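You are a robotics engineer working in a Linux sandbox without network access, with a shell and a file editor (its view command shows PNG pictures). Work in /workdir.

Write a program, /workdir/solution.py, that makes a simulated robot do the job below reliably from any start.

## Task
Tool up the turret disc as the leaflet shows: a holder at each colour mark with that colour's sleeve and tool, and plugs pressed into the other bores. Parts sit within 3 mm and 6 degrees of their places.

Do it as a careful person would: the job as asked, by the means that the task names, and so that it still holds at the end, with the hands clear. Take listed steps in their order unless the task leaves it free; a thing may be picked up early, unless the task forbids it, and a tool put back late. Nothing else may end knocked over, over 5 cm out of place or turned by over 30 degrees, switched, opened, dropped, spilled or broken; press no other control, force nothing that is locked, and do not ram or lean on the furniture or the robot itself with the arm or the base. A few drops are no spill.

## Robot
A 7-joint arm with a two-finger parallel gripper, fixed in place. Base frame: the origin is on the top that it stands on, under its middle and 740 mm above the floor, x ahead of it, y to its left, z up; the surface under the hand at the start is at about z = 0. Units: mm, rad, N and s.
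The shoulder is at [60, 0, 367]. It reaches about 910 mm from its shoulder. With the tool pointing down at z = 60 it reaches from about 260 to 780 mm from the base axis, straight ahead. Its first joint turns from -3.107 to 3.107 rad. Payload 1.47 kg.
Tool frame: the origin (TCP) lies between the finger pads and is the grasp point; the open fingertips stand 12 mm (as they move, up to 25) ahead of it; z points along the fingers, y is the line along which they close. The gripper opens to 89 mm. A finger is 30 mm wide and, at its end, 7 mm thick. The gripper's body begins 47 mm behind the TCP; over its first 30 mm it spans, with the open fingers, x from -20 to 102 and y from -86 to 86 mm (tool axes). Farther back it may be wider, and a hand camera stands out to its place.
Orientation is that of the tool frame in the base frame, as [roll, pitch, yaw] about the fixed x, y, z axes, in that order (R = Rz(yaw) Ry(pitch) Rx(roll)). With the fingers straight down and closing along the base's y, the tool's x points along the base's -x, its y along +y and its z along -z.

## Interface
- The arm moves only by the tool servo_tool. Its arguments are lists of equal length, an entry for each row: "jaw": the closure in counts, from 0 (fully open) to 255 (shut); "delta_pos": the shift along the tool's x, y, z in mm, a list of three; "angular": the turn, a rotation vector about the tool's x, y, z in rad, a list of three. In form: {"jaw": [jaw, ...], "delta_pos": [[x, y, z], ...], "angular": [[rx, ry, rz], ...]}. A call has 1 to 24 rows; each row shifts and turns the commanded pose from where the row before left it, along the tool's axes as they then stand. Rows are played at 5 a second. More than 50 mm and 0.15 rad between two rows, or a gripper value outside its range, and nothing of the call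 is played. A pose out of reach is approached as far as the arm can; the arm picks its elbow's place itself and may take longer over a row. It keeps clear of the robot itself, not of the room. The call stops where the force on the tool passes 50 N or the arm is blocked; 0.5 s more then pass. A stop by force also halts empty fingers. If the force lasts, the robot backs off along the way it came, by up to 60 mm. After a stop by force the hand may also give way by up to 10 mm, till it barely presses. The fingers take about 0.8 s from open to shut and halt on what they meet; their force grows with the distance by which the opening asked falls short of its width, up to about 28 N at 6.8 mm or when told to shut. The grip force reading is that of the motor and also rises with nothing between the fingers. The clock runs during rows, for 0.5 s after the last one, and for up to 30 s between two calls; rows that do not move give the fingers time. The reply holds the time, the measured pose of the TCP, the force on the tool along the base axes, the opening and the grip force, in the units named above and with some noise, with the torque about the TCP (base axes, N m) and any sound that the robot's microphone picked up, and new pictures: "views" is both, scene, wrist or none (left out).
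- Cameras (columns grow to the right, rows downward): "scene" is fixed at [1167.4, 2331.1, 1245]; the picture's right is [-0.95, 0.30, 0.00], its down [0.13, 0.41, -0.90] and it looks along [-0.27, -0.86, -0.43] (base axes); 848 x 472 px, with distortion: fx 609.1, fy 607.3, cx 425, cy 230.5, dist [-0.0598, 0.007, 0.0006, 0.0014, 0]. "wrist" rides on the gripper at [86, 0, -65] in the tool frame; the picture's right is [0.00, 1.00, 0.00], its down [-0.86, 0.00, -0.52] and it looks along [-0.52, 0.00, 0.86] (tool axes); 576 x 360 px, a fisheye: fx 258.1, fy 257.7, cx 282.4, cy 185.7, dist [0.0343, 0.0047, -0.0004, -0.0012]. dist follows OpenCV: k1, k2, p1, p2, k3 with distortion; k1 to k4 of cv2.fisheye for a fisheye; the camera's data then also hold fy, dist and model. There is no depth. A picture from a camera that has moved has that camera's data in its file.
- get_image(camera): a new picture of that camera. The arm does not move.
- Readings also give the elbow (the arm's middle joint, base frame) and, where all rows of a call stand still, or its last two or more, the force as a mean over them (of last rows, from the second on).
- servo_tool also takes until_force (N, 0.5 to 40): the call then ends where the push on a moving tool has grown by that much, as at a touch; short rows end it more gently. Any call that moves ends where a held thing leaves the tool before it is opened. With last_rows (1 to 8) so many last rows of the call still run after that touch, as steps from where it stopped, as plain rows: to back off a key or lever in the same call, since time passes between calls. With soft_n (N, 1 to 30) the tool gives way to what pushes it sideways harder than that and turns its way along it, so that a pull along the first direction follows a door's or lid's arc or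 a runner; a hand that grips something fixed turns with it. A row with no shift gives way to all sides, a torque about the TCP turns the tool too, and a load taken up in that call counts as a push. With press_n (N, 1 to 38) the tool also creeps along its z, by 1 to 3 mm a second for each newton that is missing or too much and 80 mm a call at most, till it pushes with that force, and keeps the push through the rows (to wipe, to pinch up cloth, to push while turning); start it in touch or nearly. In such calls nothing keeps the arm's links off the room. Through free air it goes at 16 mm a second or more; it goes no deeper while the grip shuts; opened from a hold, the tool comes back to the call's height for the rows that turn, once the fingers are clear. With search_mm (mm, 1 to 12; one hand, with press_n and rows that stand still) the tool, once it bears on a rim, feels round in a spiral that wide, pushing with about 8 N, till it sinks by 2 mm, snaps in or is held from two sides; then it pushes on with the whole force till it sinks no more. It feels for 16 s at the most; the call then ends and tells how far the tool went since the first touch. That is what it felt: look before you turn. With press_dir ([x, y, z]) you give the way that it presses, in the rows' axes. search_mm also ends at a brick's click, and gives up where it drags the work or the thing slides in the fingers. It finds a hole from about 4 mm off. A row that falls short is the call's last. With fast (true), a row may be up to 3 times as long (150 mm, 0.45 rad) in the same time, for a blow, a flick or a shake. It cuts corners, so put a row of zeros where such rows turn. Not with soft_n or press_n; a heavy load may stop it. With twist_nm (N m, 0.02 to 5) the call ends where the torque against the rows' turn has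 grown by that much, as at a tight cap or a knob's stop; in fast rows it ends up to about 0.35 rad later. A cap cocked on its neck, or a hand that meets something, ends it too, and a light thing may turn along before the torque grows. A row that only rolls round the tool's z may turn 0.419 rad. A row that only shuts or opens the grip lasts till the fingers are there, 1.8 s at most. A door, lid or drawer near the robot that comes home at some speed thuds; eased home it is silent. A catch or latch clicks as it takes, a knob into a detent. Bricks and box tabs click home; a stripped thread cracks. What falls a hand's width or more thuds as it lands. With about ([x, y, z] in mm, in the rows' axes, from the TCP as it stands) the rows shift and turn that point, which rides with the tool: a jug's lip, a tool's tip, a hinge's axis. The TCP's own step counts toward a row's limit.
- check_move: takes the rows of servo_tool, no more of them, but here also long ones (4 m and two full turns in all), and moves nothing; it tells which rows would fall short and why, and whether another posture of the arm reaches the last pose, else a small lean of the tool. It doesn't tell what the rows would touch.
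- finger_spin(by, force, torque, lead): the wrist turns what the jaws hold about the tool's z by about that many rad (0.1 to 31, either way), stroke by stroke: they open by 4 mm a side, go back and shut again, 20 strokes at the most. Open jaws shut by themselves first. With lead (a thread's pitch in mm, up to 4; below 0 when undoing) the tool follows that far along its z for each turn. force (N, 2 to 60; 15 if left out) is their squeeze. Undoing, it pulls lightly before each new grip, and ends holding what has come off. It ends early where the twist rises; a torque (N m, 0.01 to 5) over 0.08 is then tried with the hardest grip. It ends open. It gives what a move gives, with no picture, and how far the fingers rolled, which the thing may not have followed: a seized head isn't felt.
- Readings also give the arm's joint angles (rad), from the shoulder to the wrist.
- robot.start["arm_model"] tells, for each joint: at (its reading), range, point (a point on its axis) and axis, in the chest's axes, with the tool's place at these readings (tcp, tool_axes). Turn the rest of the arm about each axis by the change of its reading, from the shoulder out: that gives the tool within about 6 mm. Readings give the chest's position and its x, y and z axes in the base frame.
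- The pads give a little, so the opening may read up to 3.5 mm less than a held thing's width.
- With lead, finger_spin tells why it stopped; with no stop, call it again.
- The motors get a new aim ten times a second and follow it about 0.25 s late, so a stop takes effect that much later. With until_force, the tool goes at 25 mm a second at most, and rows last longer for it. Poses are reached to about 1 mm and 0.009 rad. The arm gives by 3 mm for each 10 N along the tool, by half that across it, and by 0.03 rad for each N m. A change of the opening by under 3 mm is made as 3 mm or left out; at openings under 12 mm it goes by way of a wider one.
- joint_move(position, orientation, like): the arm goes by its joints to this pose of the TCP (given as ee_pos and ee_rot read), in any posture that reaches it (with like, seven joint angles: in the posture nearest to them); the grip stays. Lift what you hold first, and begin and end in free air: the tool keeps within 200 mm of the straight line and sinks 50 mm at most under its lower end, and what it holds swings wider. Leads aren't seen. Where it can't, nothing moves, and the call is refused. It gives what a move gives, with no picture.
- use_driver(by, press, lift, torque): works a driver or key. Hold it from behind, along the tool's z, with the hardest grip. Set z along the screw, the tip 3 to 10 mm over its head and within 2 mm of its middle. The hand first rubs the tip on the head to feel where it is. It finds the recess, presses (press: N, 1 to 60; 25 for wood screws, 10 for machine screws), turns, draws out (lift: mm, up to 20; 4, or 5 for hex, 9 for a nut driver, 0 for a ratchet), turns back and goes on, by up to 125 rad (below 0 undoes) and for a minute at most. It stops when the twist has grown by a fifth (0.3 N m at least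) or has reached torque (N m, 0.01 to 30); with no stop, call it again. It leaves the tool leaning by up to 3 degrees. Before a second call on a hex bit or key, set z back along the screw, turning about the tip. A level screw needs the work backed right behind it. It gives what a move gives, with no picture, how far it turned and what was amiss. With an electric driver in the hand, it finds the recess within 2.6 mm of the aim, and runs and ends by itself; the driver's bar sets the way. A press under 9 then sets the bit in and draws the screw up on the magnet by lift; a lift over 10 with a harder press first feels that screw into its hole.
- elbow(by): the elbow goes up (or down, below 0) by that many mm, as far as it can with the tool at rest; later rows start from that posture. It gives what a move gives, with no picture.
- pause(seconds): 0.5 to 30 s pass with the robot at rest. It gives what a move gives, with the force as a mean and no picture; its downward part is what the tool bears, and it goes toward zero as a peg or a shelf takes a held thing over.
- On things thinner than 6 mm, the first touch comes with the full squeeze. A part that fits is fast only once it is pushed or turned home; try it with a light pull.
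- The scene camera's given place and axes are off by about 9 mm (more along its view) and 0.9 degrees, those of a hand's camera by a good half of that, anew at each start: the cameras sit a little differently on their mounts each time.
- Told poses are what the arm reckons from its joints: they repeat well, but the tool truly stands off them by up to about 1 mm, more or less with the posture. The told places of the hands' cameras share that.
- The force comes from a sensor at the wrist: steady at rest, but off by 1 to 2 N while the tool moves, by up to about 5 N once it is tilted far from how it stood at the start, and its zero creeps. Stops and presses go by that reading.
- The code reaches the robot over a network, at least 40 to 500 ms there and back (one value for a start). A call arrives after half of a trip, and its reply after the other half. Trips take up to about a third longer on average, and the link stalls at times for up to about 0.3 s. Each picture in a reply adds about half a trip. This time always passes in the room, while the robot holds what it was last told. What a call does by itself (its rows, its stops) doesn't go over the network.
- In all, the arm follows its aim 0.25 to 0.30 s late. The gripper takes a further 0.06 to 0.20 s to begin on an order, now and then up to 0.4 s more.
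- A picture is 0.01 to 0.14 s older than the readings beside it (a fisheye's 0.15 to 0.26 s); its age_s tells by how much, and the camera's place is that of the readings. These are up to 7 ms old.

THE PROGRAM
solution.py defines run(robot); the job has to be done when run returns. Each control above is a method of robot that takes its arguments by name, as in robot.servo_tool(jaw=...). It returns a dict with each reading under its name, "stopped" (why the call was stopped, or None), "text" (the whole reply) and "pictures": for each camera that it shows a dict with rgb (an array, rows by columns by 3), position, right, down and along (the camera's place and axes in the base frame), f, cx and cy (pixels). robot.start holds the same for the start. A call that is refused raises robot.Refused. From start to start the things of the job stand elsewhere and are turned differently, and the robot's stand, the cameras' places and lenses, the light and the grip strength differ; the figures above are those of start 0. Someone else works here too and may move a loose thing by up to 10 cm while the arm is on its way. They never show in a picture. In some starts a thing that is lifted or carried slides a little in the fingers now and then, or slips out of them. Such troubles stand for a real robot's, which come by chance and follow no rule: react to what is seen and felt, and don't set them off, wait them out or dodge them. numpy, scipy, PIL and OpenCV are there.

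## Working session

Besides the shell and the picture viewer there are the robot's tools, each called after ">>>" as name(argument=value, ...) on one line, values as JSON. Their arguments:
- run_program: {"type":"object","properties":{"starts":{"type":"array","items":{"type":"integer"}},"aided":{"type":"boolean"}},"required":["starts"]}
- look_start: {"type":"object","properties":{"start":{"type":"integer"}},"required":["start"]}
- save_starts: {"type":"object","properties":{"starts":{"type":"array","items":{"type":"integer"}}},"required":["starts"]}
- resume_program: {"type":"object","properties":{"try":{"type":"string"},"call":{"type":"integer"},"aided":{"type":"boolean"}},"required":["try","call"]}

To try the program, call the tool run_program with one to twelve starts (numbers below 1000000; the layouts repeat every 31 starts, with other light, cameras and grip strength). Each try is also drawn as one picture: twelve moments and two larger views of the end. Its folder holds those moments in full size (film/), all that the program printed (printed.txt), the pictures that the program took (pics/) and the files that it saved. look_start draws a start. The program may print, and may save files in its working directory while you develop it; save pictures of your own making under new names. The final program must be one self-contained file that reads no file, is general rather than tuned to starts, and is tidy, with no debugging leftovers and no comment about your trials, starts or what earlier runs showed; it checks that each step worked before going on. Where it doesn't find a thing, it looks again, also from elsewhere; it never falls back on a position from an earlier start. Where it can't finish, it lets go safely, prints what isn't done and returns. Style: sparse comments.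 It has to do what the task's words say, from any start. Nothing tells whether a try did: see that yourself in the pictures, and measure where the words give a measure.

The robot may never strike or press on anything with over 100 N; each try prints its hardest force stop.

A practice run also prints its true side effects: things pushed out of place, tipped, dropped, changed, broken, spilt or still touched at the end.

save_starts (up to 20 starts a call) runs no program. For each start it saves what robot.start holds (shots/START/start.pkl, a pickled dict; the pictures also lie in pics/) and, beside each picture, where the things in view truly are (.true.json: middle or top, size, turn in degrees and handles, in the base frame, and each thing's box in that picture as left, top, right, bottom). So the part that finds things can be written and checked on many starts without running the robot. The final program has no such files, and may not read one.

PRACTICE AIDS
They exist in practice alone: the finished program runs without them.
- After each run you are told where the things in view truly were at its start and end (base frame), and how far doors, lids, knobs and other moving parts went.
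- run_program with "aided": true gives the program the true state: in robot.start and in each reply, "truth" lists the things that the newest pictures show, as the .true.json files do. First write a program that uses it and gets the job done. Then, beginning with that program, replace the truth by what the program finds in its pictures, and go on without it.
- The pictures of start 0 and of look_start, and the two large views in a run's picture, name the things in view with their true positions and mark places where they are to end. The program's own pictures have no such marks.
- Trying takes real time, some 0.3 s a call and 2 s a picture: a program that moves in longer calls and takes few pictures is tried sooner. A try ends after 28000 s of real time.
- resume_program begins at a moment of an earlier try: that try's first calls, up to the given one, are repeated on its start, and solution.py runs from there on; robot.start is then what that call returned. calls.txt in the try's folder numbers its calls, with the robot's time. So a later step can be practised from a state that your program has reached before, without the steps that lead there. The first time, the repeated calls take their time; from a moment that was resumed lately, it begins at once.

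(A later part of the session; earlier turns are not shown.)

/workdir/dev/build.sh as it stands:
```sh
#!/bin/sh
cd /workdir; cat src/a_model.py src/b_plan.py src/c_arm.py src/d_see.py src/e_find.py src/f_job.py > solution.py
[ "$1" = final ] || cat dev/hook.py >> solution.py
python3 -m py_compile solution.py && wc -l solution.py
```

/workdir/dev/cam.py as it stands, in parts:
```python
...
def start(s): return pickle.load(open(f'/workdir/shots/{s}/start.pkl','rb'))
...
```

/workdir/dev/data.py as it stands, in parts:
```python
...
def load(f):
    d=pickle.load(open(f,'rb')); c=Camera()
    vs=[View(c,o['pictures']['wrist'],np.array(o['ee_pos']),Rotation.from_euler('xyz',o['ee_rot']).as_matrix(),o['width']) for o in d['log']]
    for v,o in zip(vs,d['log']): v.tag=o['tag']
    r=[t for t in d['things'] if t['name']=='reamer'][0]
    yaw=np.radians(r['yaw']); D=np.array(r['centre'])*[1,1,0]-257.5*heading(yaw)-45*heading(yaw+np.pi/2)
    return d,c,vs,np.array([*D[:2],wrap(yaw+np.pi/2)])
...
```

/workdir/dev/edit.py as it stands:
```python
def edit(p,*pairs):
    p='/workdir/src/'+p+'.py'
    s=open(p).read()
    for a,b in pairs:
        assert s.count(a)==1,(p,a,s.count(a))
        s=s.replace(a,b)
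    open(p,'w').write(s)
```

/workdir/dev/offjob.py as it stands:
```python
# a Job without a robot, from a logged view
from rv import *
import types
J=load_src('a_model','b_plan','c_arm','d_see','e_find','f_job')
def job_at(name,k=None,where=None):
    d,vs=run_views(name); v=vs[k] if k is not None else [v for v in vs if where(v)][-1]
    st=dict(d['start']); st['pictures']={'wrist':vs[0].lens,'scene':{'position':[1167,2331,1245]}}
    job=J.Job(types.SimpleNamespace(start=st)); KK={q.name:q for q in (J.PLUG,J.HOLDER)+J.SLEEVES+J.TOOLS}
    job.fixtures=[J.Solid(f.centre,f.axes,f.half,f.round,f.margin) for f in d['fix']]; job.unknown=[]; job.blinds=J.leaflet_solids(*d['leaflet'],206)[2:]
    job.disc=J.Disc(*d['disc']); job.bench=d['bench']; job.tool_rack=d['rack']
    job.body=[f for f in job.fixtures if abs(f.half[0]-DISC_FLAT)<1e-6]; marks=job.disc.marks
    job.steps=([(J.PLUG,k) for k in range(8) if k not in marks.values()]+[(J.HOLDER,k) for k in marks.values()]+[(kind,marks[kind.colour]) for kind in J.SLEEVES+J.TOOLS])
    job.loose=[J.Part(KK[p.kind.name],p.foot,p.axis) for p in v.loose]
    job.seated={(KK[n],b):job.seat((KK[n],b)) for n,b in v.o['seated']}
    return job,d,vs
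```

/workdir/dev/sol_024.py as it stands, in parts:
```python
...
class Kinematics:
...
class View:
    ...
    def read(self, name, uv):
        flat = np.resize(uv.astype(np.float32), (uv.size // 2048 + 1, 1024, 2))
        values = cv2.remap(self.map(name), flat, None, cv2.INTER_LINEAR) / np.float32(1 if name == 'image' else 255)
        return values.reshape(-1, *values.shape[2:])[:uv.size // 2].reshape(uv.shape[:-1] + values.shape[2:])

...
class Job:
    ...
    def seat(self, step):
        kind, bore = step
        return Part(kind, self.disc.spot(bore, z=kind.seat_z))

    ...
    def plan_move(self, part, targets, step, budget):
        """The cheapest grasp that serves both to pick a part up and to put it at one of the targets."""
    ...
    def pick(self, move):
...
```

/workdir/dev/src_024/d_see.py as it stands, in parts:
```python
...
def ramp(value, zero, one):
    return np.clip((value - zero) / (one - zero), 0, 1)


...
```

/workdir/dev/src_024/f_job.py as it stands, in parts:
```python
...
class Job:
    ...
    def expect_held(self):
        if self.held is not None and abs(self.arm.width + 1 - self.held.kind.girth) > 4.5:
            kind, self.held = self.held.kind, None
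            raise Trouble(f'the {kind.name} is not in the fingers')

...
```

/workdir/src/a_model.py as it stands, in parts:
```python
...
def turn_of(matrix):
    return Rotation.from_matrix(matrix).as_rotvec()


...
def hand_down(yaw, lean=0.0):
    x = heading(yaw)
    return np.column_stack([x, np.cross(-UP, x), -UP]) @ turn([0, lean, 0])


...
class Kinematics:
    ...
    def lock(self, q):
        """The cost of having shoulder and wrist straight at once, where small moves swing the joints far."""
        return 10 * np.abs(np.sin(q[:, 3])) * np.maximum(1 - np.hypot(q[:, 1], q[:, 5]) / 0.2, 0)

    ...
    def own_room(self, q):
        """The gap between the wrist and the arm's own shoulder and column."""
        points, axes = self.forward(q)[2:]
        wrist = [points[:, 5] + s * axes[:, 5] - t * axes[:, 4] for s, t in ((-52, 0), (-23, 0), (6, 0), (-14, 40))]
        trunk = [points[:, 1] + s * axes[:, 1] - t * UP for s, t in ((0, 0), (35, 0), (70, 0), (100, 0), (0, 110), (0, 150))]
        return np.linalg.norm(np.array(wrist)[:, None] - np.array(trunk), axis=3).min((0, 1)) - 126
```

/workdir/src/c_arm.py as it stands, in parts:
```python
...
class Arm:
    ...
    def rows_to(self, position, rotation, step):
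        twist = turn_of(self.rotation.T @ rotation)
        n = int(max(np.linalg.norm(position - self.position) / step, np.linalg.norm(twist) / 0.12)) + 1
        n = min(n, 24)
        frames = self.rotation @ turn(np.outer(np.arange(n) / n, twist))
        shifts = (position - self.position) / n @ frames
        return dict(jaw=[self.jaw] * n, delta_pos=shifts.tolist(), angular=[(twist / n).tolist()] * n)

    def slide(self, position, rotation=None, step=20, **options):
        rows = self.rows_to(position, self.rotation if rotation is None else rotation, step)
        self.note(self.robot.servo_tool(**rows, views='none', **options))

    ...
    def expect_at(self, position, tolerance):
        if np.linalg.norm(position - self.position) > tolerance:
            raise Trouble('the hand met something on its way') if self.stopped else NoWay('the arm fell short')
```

```bash
cd /workdir/runs/024_start314; python3 - <<'E'
import json,glob,os
calls=[l.split() for l in open('calls.txt')]
pics={int(os.path.basename(f)[:3]):json.load(open(f)) for f in glob.glob('pics/*wrist.json')}
prev=float(calls[268][1]);out=[]
for c in calls[269:]:
    n,t=int(c[0]),float(c[1]); out.append(('|%d '%n if n%10==0 else '')+'%s%.1f'%(c[3][0],t-prev)); prev=t
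print(' '.join(out))
print(' '.join('%d:%s'%(n,','.join(str(round(x)) for x in pics[n]['position'])) for n in sorted(pics) if n>561))
E
cd /workdir; cat > solution.py <<'E'
def run(robot):
    print(robot.start['text'][:500])
E
```

```text
|270 s2.9 j1.1 j2.2 s1.1 s3.3 s1.1 s1.2 s0.9 s0.9 s4.1 |280 s2.5 s2.9 s1.1 j2.2 j1.6 s1.3 s1.0 s1.1 s2.7 s1.1 |290 s1.8 s1.1 s2.9 j1.5 j1.4 j1.9 s1.1 s3.3 s1.1 s1.1 |300 s4.3 s1.9 s2.9 s1.1 j2.1 j1.7 s1.3 s1.1 s1.0 s2.7 |310 s1.1 s1.0 s1.6 s2.0 s2.9 j1.3 j1.5 j2.2 s1.1 s3.5 |320 s1.1 s1.3 s0.9 s4.6 s1.6 s3.0 s1.1 j2.9 j1.7 j1.6 |330 s1.3 s1.0 s1.0 s2.7 s1.1 s1.8 s2.7 s2.9 j1.6 j1.5 |340 j1.5 s1.0 s3.5 s1.1 s1.1 s4.3 s2.0 s2.9 s1.1 j2.6 |350 j1.6 s1.9 s1.1 j1.7 j1.6 j1.6 j1.5 j1.7 j1.5 s1.9 |360 s1.1 s0.9 s3.4 s1.3 s1.8 j3.0 j1.8 j1.7 j1.7 j1.7 |370 j1.7 j1.7 j1.7 j1.8 j1.4 s1.2 s1.1 s1.1 s0.9 s1.3 |380 s2.8 j1.8 j1.8 j1.6 j1.7 s1.3 s1.1 s1.0 s2.7 s1.1 |390 s1.8 s1.9 s2.9 j1.5 j1.7 j1.8 j1.7 j1.6 s1.1 s3.2 |400 s1.1 s1.0 s4.1 s1.5 s2.9 s1.1 j3.9 j1.1 s1.5 s1.1 |410 s1.0 s2.7 s1.0 s1.8 s1.3 s3.1 j1.2 j1.5 s1.0 s3.1 |420 s1.0 s1.0 s0.9 s0.8 s3.7 s2.1 s2.9 s1.1 j3.2 j1.7 |430 j1.7 j1.7 j1.3 j1.1 s1.3 s1.1 s1.0 s2.7 s1.1 s2.0 |440 s1.8 s2.9 j1.6 j1.7 j1.6 j1.6 j1.8 j1.3 s1.1 s3.0 |450 s1.1 s1.2 s3.3 s1.5 s2.9 s1.0 j5.4 j1.7 j1.1 s1.3 |460 s1.2 s1.0 s2.6 s1.1 s2.0 s1.9 s3.0 j1.2 j2.4 j1.5 |470 s1.1 s4.1 s1.1 s1.2 s1.0 s3.7 s2.1 s2.9 s1.0 j5.0 |480 j1.6 j1.8 j1.2 s1.3 s1.1 s1.0 s2.7 s1.1 s1.8 s1.9 |490 s2.9 j1.1 j1.6 j2.3 s1.8 s3.1 s1.0 s1.1 s0.9 s0.9 |500 s4.5 s2.5 s2.9 s1.0 j4.5 j2.2 j2.3 j1.4 s1.4 s1.1 |510 s1.0 s2.7 s1.1 s1.8 s1.9 s2.9 j1.1 j1.6 s1.1 s3.0 |520 s1.0 s1.1 s0.9 s0.9 s4.5 s2.1 s3.2 s1.1 j2.0 j1.4 |530 s1.3 s1.1 s0.9 s2.7 s1.2 s1.8 s1.8 s2.9 j1.2 j2.1 |540 s1.9 s3.1 s1.0 s1.0 s4.5 s2.2 s2.8 s1.1 j2.5 j2.2 |550 s1.9 s1.0 j2.8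 s1.1 j1.9 j1.8 s1.0 j2.8 j1.1 s1.1 |560 j3.2 j2.2 s1.1
564:371,-63,158 571:469,98,324 573:469,98,272 580:450,94,270 584:412,-63,205 587:412,-62,152 593:575,91,320 595:577,91,267 601:576,91,267 605:406,64,315 607:502,97,314 610:470,192,284 613:374,159,284 616:474,140,504
```

>>> resume_program(try="024_start314", call=370)

```text
start 314: the program ran to its end; ended at 733 s after 0 calls; force stops 1, the hardest at 50 N; side effects: none; picture: runs/026_start314/film.png
truly, at the start (base frame, mm): tool holder middle [618.0, 386.0, 36.0], turned 111.0 degrees; red sleeve middle [353.0, 21.0, 19.0], turned 3.0 degrees; spot drill middle [326.0, -46.0, 51.0], turned -135.0 degrees; tool holder middle [601.0, 276.0, 42.0], turned -135.0 degrees; green sleeve middle [218.0, -55.0, 25.0], turned -135.0 degrees; reamer middle [287.0, -85.0, 66.0], turned -135.0 degrees; tool holder middle [711.0, 279.0, 42.0], turned -135.0 degrees; blue sleeve middle [179.0, -94.0, 25.0], turned -135.0 degrees; twist drill middle [248.0, -124.0, 69.0], turned -135.0 degrees; tool holder middle [654.0, 223.0, 42.0], turned -135.0 degrees; core drill middle [209.0, -163.0, 61.0], turned -135.0 degrees; blanking plug middle [580.0, 509.0, 12.0], turned 129.0 degrees; blanking plug middle [482.0, 331.0, 12.0], turned -39.0 degrees; blanking plug middle [401.0, 315.0, 12.0], turned -151.0 degrees; blanking plug middle [537.0, 300.0, 12.0], turned 75.0 degrees; leaflet middle [594.0, -120.0, 133.0], turned -135.0 degrees
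truly, at the end (base frame, mm): tool holder middle [385.0, 76.0, 66.0], turned 36.0 degrees; tool holder middle [489.0, 76.0, 66.0], turned -95.0 degrees; core drill middle [209.0, -163.0, 61.0], turned -135.0 degrees
time: 733.2
ee_pos: [529.0, -212.9, 543.5]
ee_rot: [1.635, -0.105, 1.328]
contact_force: [0.0, 0.6, 0.1]
moment: [0.03, 0.03, -0.24]
width: 35.2
grasp_force: 0.1
joint angles: [-0.997, -0.243, 0.241, 2.527, -0.749, -0.834, -0.878]
elbow: [59.0, 23.9, 664.0]
chest position: [0.1, -0.1, 367.2]
chest axes: [[1.0, 0.0, 0.0], [0.0, 1.0, 0.0], [0.0, 0.0, 1.0]]
stops so far: 1, the hardest at 50 N
```

>>> resume_program(try="024_start314", call=362)

```text
start 314: the program ran to its end; ended at 719 s after 0 calls; force stops 1, the hardest at 50 N; side effects: disc blue sleeve is still touched; picture: runs/027_start314/film.png
truly, at the start (base frame, mm): tool holder middle [618.0, 386.0, 36.0], turned 111.0 degrees; red sleeve middle [353.0, 21.0, 19.0], turned 3.0 degrees; spot drill middle [326.0, -46.0, 51.0], turned -135.0 degrees; tool holder middle [601.0, 276.0, 42.0], turned -135.0 degrees; green sleeve middle [218.0, -55.0, 25.0], turned -135.0 degrees; reamer middle [287.0, -85.0, 66.0], turned -135.0 degrees; tool holder middle [711.0, 279.0, 42.0], turned -135.0 degrees; blue sleeve middle [179.0, -94.0, 25.0], turned -135.0 degrees; twist drill middle [248.0, -124.0, 69.0], turned -135.0 degrees; tool holder middle [654.0, 223.0, 42.0], turned -135.0 degrees; core drill middle [209.0, -163.0, 61.0], turned -135.0 degrees; blanking plug middle [580.0, 509.0, 12.0], turned 129.0 degrees; blanking plug middle [482.0, 331.0, 12.0], turned -39.0 degrees; blanking plug middle [401.0, 315.0, 12.0], turned -151.0 degrees; blanking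 plug middle [537.0, 300.0, 12.0], turned 75.0 degrees; leaflet middle [594.0, -120.0, 133.0], turned -135.0 degrees
truly, at the end (base frame, mm): tool holder middle [385.0, 76.0, 66.0], turned 36.0 degrees; spot drill middle [326.0, -46.0, 51.0], turned -135.0 degrees; tool holder middle [489.0, 76.0, 66.0], turned -95.0 degrees; reamer middle [287.0, -85.0, 66.0], turned -135.0 degrees; twist drill middle [248.0, -124.0, 69.0], turned -135.0 degrees; tool holder middle [384.0, 181.0, 66.0], turned -114.0 degrees; core drill middle [209.0, -163.0, 61.0], turned -135.0 degrees; leaflet middle [594.0, -120.0, 133.0], turned -135.0 degrees
time: 718.5
ee_pos: [158.7, -106.4, 68.8]
ee_rot: [-3.096, -0.012, -3.065]
contact_force: [0.6, 2.4, 10.2]
moment: [0.27, -0.1, 0.01]
width: 36.0
grasp_force: 2.1
joint angles: [-0.38, 0.127, -0.017, 2.951, 2.442, -0.066, 0.223]
elbow: [143.0, -34.1, 651.0]
joints allow a turn about the tool's z of: [0.175, 0.0]
chest position: [0.1, -0.1, 367.2]
chest axes: [[1.0, 0.0, 0.0001], [0.0, 1.0, 0.0], [-0.0001, 0.0, 1.0]]
stops so far: 1, the hardest at 50 N
stopped in row 10: the force on the tool pa
```

```bash
cd /workdir; cp dev/sol_024.py solution.py; grep -n "pick  blue sleeve" -A6 runs/025_start314/log.txt | cut -c1-220; python3 - <<'E'
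import pickle,numpy as np
d=pickle.load(open('/workdir/runs/025_start314/views.pkl','rb')); print(np.array(d['start']['arm_model']['range']).T)
E
grep -h "^        p\(ick\|ut \) " runs/02[0-5]*/log.txt | python3 -c "
import sys,re,numpy as np
Q=[]
for l in sys.stdin:
    m=re.search(r' q \[(.*?)\]',l); Q.append([float(x) for x in m.group(1).split()])
Q=np.array(Q); print(len(Q)); s=Q[np.abs(Q[:,5])<0.25]; print(len(s)); 
import collections
for k,v in sorted(collections.Counter(tuple(r[1:6]) for r in s).items(),key=lambda e:-e[0][2])[:60]: print(v,[float(x) for x in k],end='; ')
"
```

```text
146: 251  485.6 pick  blue sleeve f[178.9 -94.8   6. ] a[0. 0. 1.] s0.91 
147-        held blue sleeve f[ 0.   0.  54.4] a[ 0.  0. -1.] s0.00 short 0.0 cost 3.5 
148-        pick yaw -175 tz [ 0.  0. -1.] w 35 lift 26 c 3.0 q [-0.6  0.2  0.2  2.9  2.7 -0.1 -0.1] out [-0.2 -0.   1. ] away [0. 0. 1.] 
149-        put  yaw 30 tz [ 0.  0. -1.] w 35 lift 36 c 0.4 q [ 0.5  0.1  0.   2.6 -0.   0.4 -0. ] out [0. 0. 1.] away [0. 0. 1.]
150- 251  485.6   peek
151- 255  492.6   refit v57 blue sleeve [0.6 0.2 0. ] ang 0.0 0.93
152- 271  520.4     refused [ 0.4 -0.4 -0.3  2.7  1.3 -0.1 -0. ]
[[-3.05433 -2.02458 -3.05433 -0.05236 -3.05433 -1.65806 -3.05433]
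 [ 3.05433  2.05949  3.05433  3.15905  3.05433  3.10669  3.05433]]
1114
194
2 [0.1, -0.0, 3.1, 0.0, -0.1]; 1 [0.1, -0.0, 3.1, -0.0, -0.0]; 2 [-0.1, 0.0, 3.1, -0.0, 0.2]; 3 [-0.1, 0.0, 3.1, 0.0, 0.1]; 1 [-0.1, 0.0, 3.1, 0.2, 0.2]; 13 [0.2, -0.0, 3.0, -0.0, 0.0]; 4 [0.1, -0.3, 3.0, -1.2, -0.0]; 11 [-0.0, 0.0, 3.0, 0.0, 0.2]; 10 [0.1, 0.0, 3.0, 0.0, 0.0]; 6 [-0.1, -0.0, 3.0, -0.0, 0.2]; 2 [0.1, -0.3, 3.0, -1.1, -0.0]; 2 [0.3, 0.0, 3.0, -0.0, -0.1]; 1 [0.2, -0.0, 3.0, -0.1, -0.0]; 1 [0.3, 0.0, 3.0, 0.0, -0.2]; 1 [0.2, -0.6, 3.0, -1.0, -0.1]; 1 [0.2, -0.2, 3.0, -0.6, 0.0]; 17 [0.0, 0.0, 2.9, -0.0, 0.2]; 2 [0.1, 0.1, 2.9, 0.0, -0.1]; 1 [0.3, -0.0, 2.9, -0.0, -0.1]; 6 [0.2, -0.0, 2.9, -0.0, 0.1]; 6 [0.2, -0.0, 2.9, -0.0, 0.0]; 3 [0.1, -0.0, 2.9, -0.0, 0.2]; 1 [0.1, 0.0, 2.9, 0.1, 0.0]; 1 [0.2, 0.0, 2.9, -0.1, 0.0]; 1 [0.2, 0.2, 2.9, 2.7, -0.1]; 15 [0.1, 0.0, 2.8, -0.0, 0.2]; 1 [0.2, -0.3, 2.8, 0.0, 0.0]; 3 [0.3, -0.0, 2.8, 0.0, 0.1]; 1 [0.3, -0.4, 2.8, -0.1, 0.1]; 4 [0.3, -0.1, 2.8, 2.7, -0.1]; 1 [0.3, -0.0, 2.8, 0.0, 0.0]; 1 [0.4, 0.2, 2.8, -0.6, 0.1]; 1 [0.3, -0.2, 2.8, -2.7, -0.1]; 1 [0.3, 0.2, 2.8, 2.7, -0.1]; 1 [0.0, 0.0, 2.8, -0.9, 0.2]; 1 [0.1, 0.0, 2.8, -0.6, 0.2]; 1 [0.2, -0.3, 2.8, -2.4, -0.1]; 4 [0.3, 0.2, 2.8, 2.7, -0.2]; 1 [0.2, -0.4, 2.8, -2.4, -0.1]; 1 [0.3, -0.1, 2.8, -2.7, -0.1]; 1 [0.2, -0.2, 2.8, -2.7, -0.1]; 1 [0.2, 0.0, 2.8, -0.0, 0.1]; 1 [0.2, 0.0, 2.7, -2.6, -0.2]; 1 [0.3, -0.2, 2.7, -2.7, -0.2]; 5 [0.4, -0.0, 2.7, -0.0, 0.1]; 1 [0.3, 0.0, 2.7, 2.7, -0.2]; 1 [0.1, 0.0, 2.7, 0.0, 0.2]; 1 [0.4, -0.3, 2.7, 0.2, 0.0]; 2 [0.3, 0.0, 2.7, -2.7, -0.1]; 1 [0.3, 0.2, 2.7, 2.7, -0.2]; 1 [0.3, 0.0, 2.7, -0.0, 0.1]; 1 [0.3, -0.0, 2.7, 2.7, -0.1]; 1 [0.3, -0.0, 2.7, -0.0, 0.0]; 1 [0.3, 0.1, 2.7, 2.7, -0.2]; 1 [0.2, 0.4, 2.7, -0.0, 0.0]; 9 [0.4, 0.0, 2.6, -0.0, 0.1]; 1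 [0.3, 0.4, 2.6, 0.0, 0.1]; 2 [0.3, 0.0, 2.6, 0.0, 0.1]; 1 [0.3, -0.0, 2.6, -0.0, 0.2]; 1 [0.3, -0.0, 2.6, -0.0, 0.0]; 
```

```bash
cd /workdir; cat src/a_model.py src/b_plan.py src/c_arm.py > solution.py; cat >> solution.py <<'E'


def run(robot):
    np.set_printoptions(suppress=True, precision=2, linewidth=200)
    arm = Arm(robot); arm.jaw = int(round((88.8 - 35) / 0.348))
    print('at', arm.position, arm.joints, robot.start['ee_rot'], [l for l in robot.start['text'].split('\n') if 'allow' in l or 'short' in l])
    goal, R = np.array([178.9, -94.8, 60.4]), hand_down(np.radians(-175))
    print('CHECK', robot.check_move(**arm.rows_to(goal, R, 5))['text'][:600])
    start = arm.position.copy()
    for s in np.linspace(0, 1, 8)[1:]:
        p = start + s * (goal - start)
        arm.slide(p, R, 5, until_force=6)
        print((arm.position - p).round(1), arm.joints, np.degrees(np.linalg.norm(turn_of(R.T @ arm.rotation))).round(1), 'own %.0f' % arm.kin.own_room(arm.joints[None])[0], arm.stopped, [l for l in arm.reply['text'].split('\n') if 'allow' in l or 'short' in l])
        if arm.stopped: break
E
```

```text
(no output)
```

>>> resume_program(try="024_start314", call=361)

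```text
start 314: the program ran to its end; ended at 725 s after 8 calls; force stops 0; side effects: none; picture: runs/028_start314/film.png
truly, at the start (base frame, mm): tool holder middle [618.0, 386.0, 36.0], turned 111.0 degrees; red sleeve middle [353.0, 21.0, 19.0], turned 3.0 degrees; spot drill middle [326.0, -46.0, 51.0], turned -135.0 degrees; tool holder middle [601.0, 276.0, 42.0], turned -135.0 degrees; green sleeve middle [218.0, -55.0, 25.0], turned -135.0 degrees; reamer middle [287.0, -85.0, 66.0], turned -135.0 degrees; tool holder middle [711.0, 279.0, 42.0], turned -135.0 degrees; blue sleeve middle [179.0, -94.0, 25.0], turned -135.0 degrees; twist drill middle [248.0, -124.0, 69.0], turned -135.0 degrees; tool holder middle [654.0, 223.0, 42.0], turned -135.0 degrees; core drill middle [209.0, -163.0, 61.0], turned -135.0 degrees; blanking plug middle [580.0, 509.0, 12.0], turned 129.0 degrees; blanking plug middle [482.0, 331.0, 12.0], turned -39.0 degrees; blanking plug middle [401.0, 315.0, 12.0], turned -151.0 degrees; blanking plug middle [537.0, 300.0, 12.0], turned 75.0 degrees; leaflet middle [594.0, -120.0, 133.0], turned -135.0 degrees
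truly, at the end (base frame, mm): tool holder middle [385.0, 76.0, 66.0], turned 36.0 degrees; spot drill middle [326.0, -46.0, 51.0], turned -135.0 degrees; tool holder middle [489.0, 76.0, 66.0], turned -95.0 degrees; reamer middle [287.0, -85.0, 66.0], turned -135.0 degrees; twist drill middle [248.0, -124.0, 69.0], turned -135.0 degrees; tool holder middle [384.0, 181.0, 66.0], turned -114.0 degrees; core drill middle [209.0, -163.0, 61.0], turned -135.0 degrees; leaflet middle [594.0, -120.0, 133.0], turned -135.0 degrees
at [170.4 -94.6 105.9] [ 0.26 -0.02 -0.93  2.87  3.08 -0.28 -0.69] [-3.135, 0.002, -3.06] ["joints allow a turn about the tool's z of: [0.175, -0.873]"]
CHECK every row is in reach
[-0.7  0.1  0. ] [ 1.   -0.2  -1.39  2.95  2.41 -0.3   0.24] 0.4 own 43 None ["joints allow a turn about the tool's z of: [0.175, -0.349]"]
[ 0.3  0.1 -0.1] [ 1.18 -0.2  -1.55  2.95  2.35 -0.28  0.3 ] 0.3 own 40 None ["joints allow a turn about the tool's z of: [0.175, -0.349]"]
[ 0.4 -0.   0.3] [ 1.35 -0.18 -1.68  2.96  2.28 -0.24  0.42] 0.3 own 33 None ["joints allow a turn about the tool's z of: [0.175, -0.524]"]
[-0.7  0.8 -0.2] [ 1.51 -0.18 -1.82  2.98  2.18 -0.2   0.56] 0.4 own 24 None ["joints allow a turn about the tool's z of: [0.175, -0.873]"]
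[ 0.2 -0.2  0.5] [ 1.73 -0.16 -1.98  3.01  2.03 -0.17  0.76] 0.6 own 12 None ["joints allow a turn about the tool's z of: [0.175, -0.349]"]
[-0.2 -0.2 -0.3] [ 2.31 -0.14 -2.59  2.96  2.2  -0.09  0.56] 0.3 own 30 None ["joints allow a turn about the tool's z of: [0.175, -0.524]"]
[ 0.2 -0.1  0.3] [ 2.64 -0.17 -2.93  2.94  2.26 -0.04  0.5 ] 0.3 own 35 None ["joints allow a turn about the tool's z of: [0.175, -0.349]"]
```

```bash
cd /workdir; cp dev/sol_024.py solution.py; cd dev; cat > lk.py <<'E'
# replans logged picks that were near the double singularity with a turned wrist
from offjob import *
import re,os,time
np.set_printoptions(suppress=True,precision=1,linewidth=200)
old=J.Kinematics.lock
def new(self,q):
    straight=np.hypot(q[:,1],q[:,5]); turned=np.abs(np.sin(q[:,4]/2))
    return old(self,q)+10*turned*np.maximum(1-straight/0.45,0)
cases=[]
for name in sorted(os.listdir('/workdir/runs')):
    f=f'/workdir/runs/{name}/log.txt'
    if name[:3]<'018' or not os.path.exists(f) or not os.path.exists(f'/workdir/runs/{name}/views.pkl'): continue
    L=open(f).read().split('\n')
    for i,l in enumerate(L):
        if l.startswith('        pick yaw') and '== STEP' in L[i-3]:
            q=np.array([float(x) for x in re.search(r' q \[(.*?)\]',l).group(1).split()])
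            if abs(q[4])>0.8 and np.hypot(q[1],q[5])<0.4:
                m=next((re.search(r'refit v(\d+)',x) for x in L[i:i+12] if 'refit v' in x),None)
                s=re.search(r'STEP (.*) (\d)',L[i-3])
                if m: cases.append((name,int(m.group(1)),s.group(1),int(s.group(2)),q))
print(len(cases))
for name,k,kind,bore,q in cases[int(sys.argv[1])::2]:
    job,d,vs=job_at(name,k); step=next(s for s in job.steps if s[0].name==kind and s[1]==bore)
    out=[]
    for f in (old,new):
        J.Kinematics.lock=f; move=None
        for part in [p for p in job.loose if p.kind==step[0]]: move=job.plan_move(part,[job.seat(step)],step,move.cost-1 if move else 26) or move
        out.append('None' if move is None else 'c%.1f lean %.0f q %s'%(move.cost,np.degrees(np.arcsin(move.held.axis[0])),move.pick.joints[1:6]))
    print(name,kind,'|',' -> '.join(out),flush=True)
E
export OMP_NUM_THREADS=1; (timeout 560 python lk.py 0 > lk0.txt 2>&1 & timeout 560 python lk.py 1 > lk1.txt 2>&1; wait); cat lk0.txt lk1.txt | cut -c1-170
```

```text
50
018_start114 blue sleeve | c3.2 lean 0 q [ 0.1 -0.3  3.  -1.2 -0. ] -> c2.7 lean -8 q [ 0.1  0.   3.  -0.   0.2]
018_start114 green sleeve | c3.6 lean 4 q [ 0.3 -0.   2.7  2.7 -0.1] -> c3.4 lean -8 q [ 0.1  0.   3.1 -0.   0.1]
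018_start35 green sleeve | c3.1 lean 0 q [ 0.2 -0.2  2.8 -2.7 -0.1] -> c4.4 lean -12 q [ 0.  -0.   3.1  0.2  0.2]
018_start37 red sleeve | c3.3 lean 4 q [ 0.3 -0.   2.7  2.7 -0.1] -> c3.5 lean -4 q [ 0.1 -0.   3.1  0.1  0.1]
018_start38 green sleeve | c3.0 lean 0 q [ 0.2 -0.4  3.  -1.5 -0.1] -> c3.1 lean -8 q [ 0.1  0.   3.1 -0.   0.2]
018_start93 green sleeve | c3.1 lean 0 q [ 0.1 -0.3  3.  -1.2 -0. ] -> c3.3 lean -4 q [ 0.1 -0.   3.1  0.1  0.1]
019_start133 green sleeve | c3.3 lean 4 q [ 0.3 -0.   2.7  2.7 -0.1] -> c2.5 lean -8 q [ 0.1 -0.   3.   0.   0.2]
019_start134 green sleeve | c3.4 lean 4 q [ 0.3 -0.1  2.8  2.7 -0.1] -> c2.8 lean -8 q [ 0.1 -0.   3.1  0.   0.2]
019_start138 red sleeve | c3.1 lean 0 q [ 0.2 -0.6  3.1 -1.  -0.1] -> c3.3 lean -4 q [ 0.1 -0.1  3.1 -0.1  0. ]
019_start146 red sleeve | c3.0 lean 0 q [ 0.1 -0.3  3.  -1.3 -0. ] -> c3.5 lean -8 q [ 0.1 -0.   3.   0.3  0.2]
019_start148 green sleeve | c3.3 lean 4 q [ 0.3 -0.   2.7  2.7 -0.1] -> c3.1 lean -8 q [ 0.1 -0.   3.   0.1  0.2]
020_start158 green sleeve | c3.5 lean 4 q [ 0.2  0.   2.8 -2.7 -0.1] -> c2.9 lean -8 q [ 0.1 -0.   3.1  0.   0.2]
020_start183 blue sleeve | c3.1 lean 0 q [ 0.1 -0.3  3.  -1.1 -0. ] -> c3.5 lean -4 q [ 0.1  0.   3.1 -0.   0.1]
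021_start186 blue sleeve | c3.2 lean 0 q [ 0.1 -0.3  3.  -1.2 -0. ] -> c2.8 lean -8 q [ 0.1 -0.   3.   0.   0.2]
021_start189 blue sleeve | c3.3 lean 4 q [ 0.3  0.   2.7 -2.7 -0.1] -> c2.9 lean -8 q [ 0.1 -0.   3.   0.   0.2]
021_start189 core drill | c9.9 lean -90 q [ 0.3  0.2  2.7  2.7 -0.2] -> c11.7 lean 75 q [ 0.1  0.   3.  -0.1  0.3]
021_start210 reamer | c16.4 lean -90 q [ 0.3 -0.2  2.8 -2.7 -0.1] -> c19.9 lean -90 q [ 0.3 -0.2  2.8 -2.7 -0.1]
023_start220 blue sleeve | c3.3 lean 4 q [ 0.3  0.   2.7 -2.7 -0.1] -> c3.0 lean -8 q [ 0.1 -0.   3.   0.   0.2]
023_start222 blue sleeve | c3.4 lean 4 q [ 0.3 -0.1  2.8  2.7 -0.1] -> c3.0 lean -8 q [ 0.1  0.   3.1 -0.   0.2]
023_start228 blue sleeve | c3.2 lean 0 q [ 0.1 -0.3  3.  -1.1 -0. ] -> c2.5 lean -8 q [ 0.1 -0.   3.   0.   0.2]
023_start234 blue sleeve | c3.5 lean 0 q [ 0.2 -0.3  2.8 -2.4 -0.1] -> c4.4 lean -12 q [ 0.   0.   3.1 -0.3  0.2]
023_start234 red sleeve | c4.3 lean 4 q [ 0.3  0.1  2.7  2.7 -0.2] -> c4.6 lean 8 q [ 0.4  0.   2.7  2.7 -0.2]
023_start237 red sleeve | c3.5 lean 4 q [ 0.3  0.2  2.8  2.7 -0.2] -> c4.8 lean -8 q [ 0.4  0.4  2.7  2.6 -0.3]
023_start242 green sleeve | c10.5 lean 4 q [ 0.3  0.2  2.8  2.7 -0.2] -> c12.0 lean 12 q [ 0.4  0.2  2.7  2.7 -0.3]
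025_start314 blue sleeve | c3.5 lean 0 q [ 0.2  0.2  2.9  2.7 -0.1] -> c4.5 lean -17 q [ 0.  -0.   3.1  0.   0.3]
50
018_start114 green sleeve | c3.6 lean 4 q [ 0.3 -0.   2.8  2.7 -0.1] -> c3.3 lean -8 q [ 0.1  0.   3.1 -0.   0.1]
018_start35 blue sleeve | c3.5 lean 0 q [ 0.2  0.2  2.9  2.7 -0.1] -> c4.4 lean -17 q [ 0.  -0.   3.1  0.   0.3]
018_start37 green sleeve | c3.4 lean 4 q [ 0.3 -0.1  2.8  2.7 -0.1] -> c3.1 lean -8 q [ 0.1 -0.   3.1  0.   0.2]
018_start38 blue sleeve | c3.1 lean 0 q [ 0.1 -0.3  3.  -1.1 -0. ] -> c3.4 lean -4 q [ 0.1  0.   3.1 -0.   0.1]
018_start93 blue sleeve | c3.2 lean 0 q [ 0.1 -0.3  3.  -1.1 -0. ] -> c2.5 lean -8 q [0.1 0.  3.  0.  0.2]
019_start133 blue sleeve | c3.4 lean 4 q [ 0.3 -0.1  2.8  2.7 -0.1] -> c3.0 lean -8 q [ 0.1 -0.   3.1  0.   0.2]
019_start134 blue sleeve | c3.3 lean 4 q [ 0.3  0.   2.7 -2.7 -0.1] -> c2.9 lean -8 q [ 0.1 -0.   3.   0.   0.2]
019_start136 green sleeve | c3.4 lean 4 q [ 0.3 -0.1  2.8  2.7 -0.1] -> c2.9 lean -8 q [ 0.1 -0.   3.1  0.   0.2]
019_start146 green sleeve | c3.1 lean 0 q [ 0.2 -0.2  2.8 -2.7 -0.1] -> c4.5 lean -12 q [ 0.  -0.   3.1  0.3  0.2]
019_start148 blue sleeve | c3.4 lean 4 q [ 0.3 -0.1  2.8  2.7 -0.1] -> c2.9 lean -8 q [ 0.1 -0.   3.1  0.   0.2]
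020_start158 blue sleeve | c12.5 lean -37 q [ 0.2  0.   2.7 -2.6 -0.2] -> c12.9 lean 12 q [0.1 0.1 2.9 0.9 0.6]
020_start166 green sleeve | c3.0 lean 0 q [ 0.1 -0.3  3.  -1.2 -0. ] -> c3.4 lean -4 q [ 0.1 -0.   3.1  0.1  0.1]
020_start183 green sleeve | c3.6 lean 4 q [ 0.3 -0.   2.7  2.7 -0.1] -> c3.2 lean -8 q [ 0.1  0.   3.1 -0.   0.1]
021_start186 green sleeve | c3.1 lean 0 q [ 0.1 -0.3  3.  -1.2 -0. ] -> c3.4 lean -4 q [ 0.1 -0.   3.1  0.1  0.1]
021_start189 green sleeve | c3.4 lean 4 q [ 0.3 -0.1  2.8  2.7 -0.1] -> c2.9 lean -8 q [ 0.1 -0.   3.1  0.   0.2]
021_start210 blue sleeve | c3.4 lean 4 q [ 0.3 -0.1  2.8  2.7 -0.1] -> c2.8 lean -8 q [0.1 0.  3.1 0.  0.2]
021_start210 reamer | c15.7 lean -90 q [ 0.3  0.2  2.7  2.7 -0.2] -> c17.5 lean -90 q [ 0.3  0.2  2.7  2.7 -0.2]
023_start220 green sleeve | c3.4 lean 4 q [ 0.3 -0.1  2.8  2.7 -0.1] -> c2.9 lean -8 q [ 0.1 -0.   3.1  0.   0.2]
023_start222 green sleeve | c3.3 lean 4 q [ 0.3 -0.   2.7  2.7 -0.1] -> c2.5 lean -8 q [ 0.1 -0.   3.   0.   0.2]
023_start228 green sleeve | c3.0 lean 0 q [ 0.1 -0.3  3.  -1.2 -0. ] -> c3.3 lean -4 q [ 0.1 -0.   3.1  0.1  0.1]
023_start234 green sleeve | c12.6 lean 4 q [ 0.3  0.2  2.8  2.7 -0.2] -> c13.3 lean 12 q [ 0.4  0.2  2.7  2.7 -0.3]
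023_start237 green sleeve | c10.2 lean 4 q [ 0.3  0.2  2.8  2.7 -0.2] -> c11.8 lean 8 q [ 0.3  0.2  2.7  2.7 -0.3]
023_start242 blue sleeve | c3.5 lean 0 q [ 0.2 -0.4  2.8 -2.4 -0.1] -> c4.3 lean -12 q [ 0.   0.   3.1 -0.3  0.2]
023_start242 red sleeve | c2.7 lean 0 q [ 0.3 -0.1  2.8 -2.7 -0.1] -> c4.2 lean 8 q [ 0.4 -0.1  2.7 -2.7 -0.2]
025_start314 green sleeve | c3.0 lean 0 q [ 0.2 -0.2  2.8 -2.7 -0.1] -> c4.5 lean -12 q [ 0.  -0.   3.1  0.3  0.2]
```

```bash
cd /workdir; python3 - <<'E'
import re,os,numpy as np,collections
S=collections.defaultdict(lambda: collections.Counter())
for name in sorted(os.listdir('runs')):
    f=f'runs/{name}/log.txt'
    if name[:3]<'018' or not os.path.exists(f): continue
    L=open(f).read().split('\n')
    idx=[i for i,l in enumerate(L) if l.startswith('        pick yaw')]
    for i,j in zip(idx,idx[1:]+[len(L)]):
        q=np.array([float(x) for x in re.search(r' q \[(.*?)\]',L[i]).group(1).split()])
        end=next((k for k in range(i,j) if ' held v' in L[k] or '!! fit' in L[k] or '!! shift' in L[k]),j)
        T='\n'.join(L[i:end+1]); h=np.hypot(q[1],q[5])
        c=('sing' if h<0.4 else 'free', 'turned' if abs(q[4])>2 else 'half' if abs(q[4])>0.8 else 'plain', 'q4>=3' if q[3]>=3 else '', 'lean' if 'tz [ 0.  0. -1.]' not in L[i].replace('-0.',' 0.') else '')
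        S[c]['n']+=1; S[c]['refused']+=T.count('refused'); 
        for key in ('fell short','keep to its way','met something','no clear way'): S[c][key]+=key in T
        if 'fell short' in T or 'keep to' in T: print(name,q,L[i][8:60])
for c in sorted(S): print(c,{k:v for k,v in S[c].items() if v})
E
```

```text
020_start166 [ 0.5  1.4  0.   0.6  0.   1.  -0. ] pick yaw 30 tz [ 0.1  0.1 -1. ] w 58 lift 6 c 0.1 q 
020_start182 [-0.4  1.5 -0.2  0.5 -0.3  0.9 -1.9] pick yaw 95 tz [ 0.  -0.5 -0.9] w 58 lift 6 c 1.1 q 
021_start201 [-2.2  1.4  0.5  1.2 -0.   2.1 -2.7] pick yaw 60 tz [ 0.5  0.9 -0. ] w 24 lift 26 c 2.1 q
021_start210 [-0.5  0.9  0.   1.4 -0.   0.8  0.4] pick yaw -50 tz [ 0.  0. -1.] w 58 lift 6 c 0.1 q [-
021_start210 [-1.4  0.3 -0.2  2.8 -2.7 -0.1 -0.6] pick yaw 100 tz [-0.  0. -1.] w 19 lift 14 c 9.2 q [
021_start210 [-1.3  0.3  0.2  2.8  2.7 -0.1  0.6] pick yaw 102 tz [-0.  0. -1.] w 19 lift 14 c 9.2 q [
('free', 'half', '', 'lean') {'n': 11, 'refused': 1}
('free', 'plain', '', '') {'n': 388, 'fell short': 1, 'met something': 17}
('free', 'plain', '', 'lean') {'n': 172, 'refused': 21, 'fell short': 2, 'keep to its way': 1, 'met something': 3}
('free', 'plain', 'q4>=3', '') {'n': 13}
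('free', 'plain', 'q4>=3', 'lean') {'n': 1}
('free', 'turned', '', 'lean') {'n': 12}
('sing', 'half', 'q4>=3', '') {'n': 14}
('sing', 'plain', '', '') {'n': 100}
('sing', 'plain', '', 'lean') {'n': 2}
('sing', 'plain', 'q4>=3', '') {'n': 68}
('sing', 'plain', 'q4>=3', 'lean') {'n': 9}
('sing', 'turned', '', '') {'n': 13, 'refused': 41, 'fell short': 2}
('sing', 'turned', '', 'lean') {'n': 24, 'refused': 67}
```

```bash
cd /workdir/dev; cat > e4.py <<'E'
from edit import edit
edit('d_see',('''def ramp(value, zero, one):
    return np.clip((value - zero) / (one - zero), 0, 1)


''',''))
edit('a_model',('''def turn(vector):''','''def ramp(value, zero, one):
    return np.clip((value - zero) / (one - zero), 0, 1)


def turn(vector):'''),
('''        return 10 * np.abs(np.sin(q[:, 3])) * np.maximum(1 - np.hypot(q[:, 1], q[:, 5]) / 0.2, 0)
''','''        bend, elbow, turned_over = np.hypot(q[:, 1], q[:, 5]), np.abs(np.sin(q[:, 3])), np.abs(np.sin(q[:, 4] / 2))
        return 10 * (elbow * ramp(bend, 0.2, 0) + turned_over * ramp(bend, 0.45, 0))
'''))
edit('f_job',('''        self.arm.slide(position, rotation, 5, until_force=force)
        self.expect_held()
        self.arm.expect_at(position, tolerance)
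''','''        """A slow straight move that ends at a touch. Near a lock of the joints it is checked every few millimetres."""
        arm = self.arm
        pieces = 1 + int(np.linalg.norm(position - arm.position) / 7) * (arm.kin.lock(arm.joints[None])[0] > 1)
        for spot in np.linspace(arm.position, position, pieces + 1)[1:]:
            arm.slide(spot, rotation, 5, until_force=force)
            self.expect_held()
            if arm.stopped:
                break
            arm.expect_at(spot, tolerance)
        arm.expect_at(position, tolerance)
'''))
E
python e4.py; cd ..; dev/build.sh; cp solution.py dev/sol_029.py
```

```text
2051 solution.py
```

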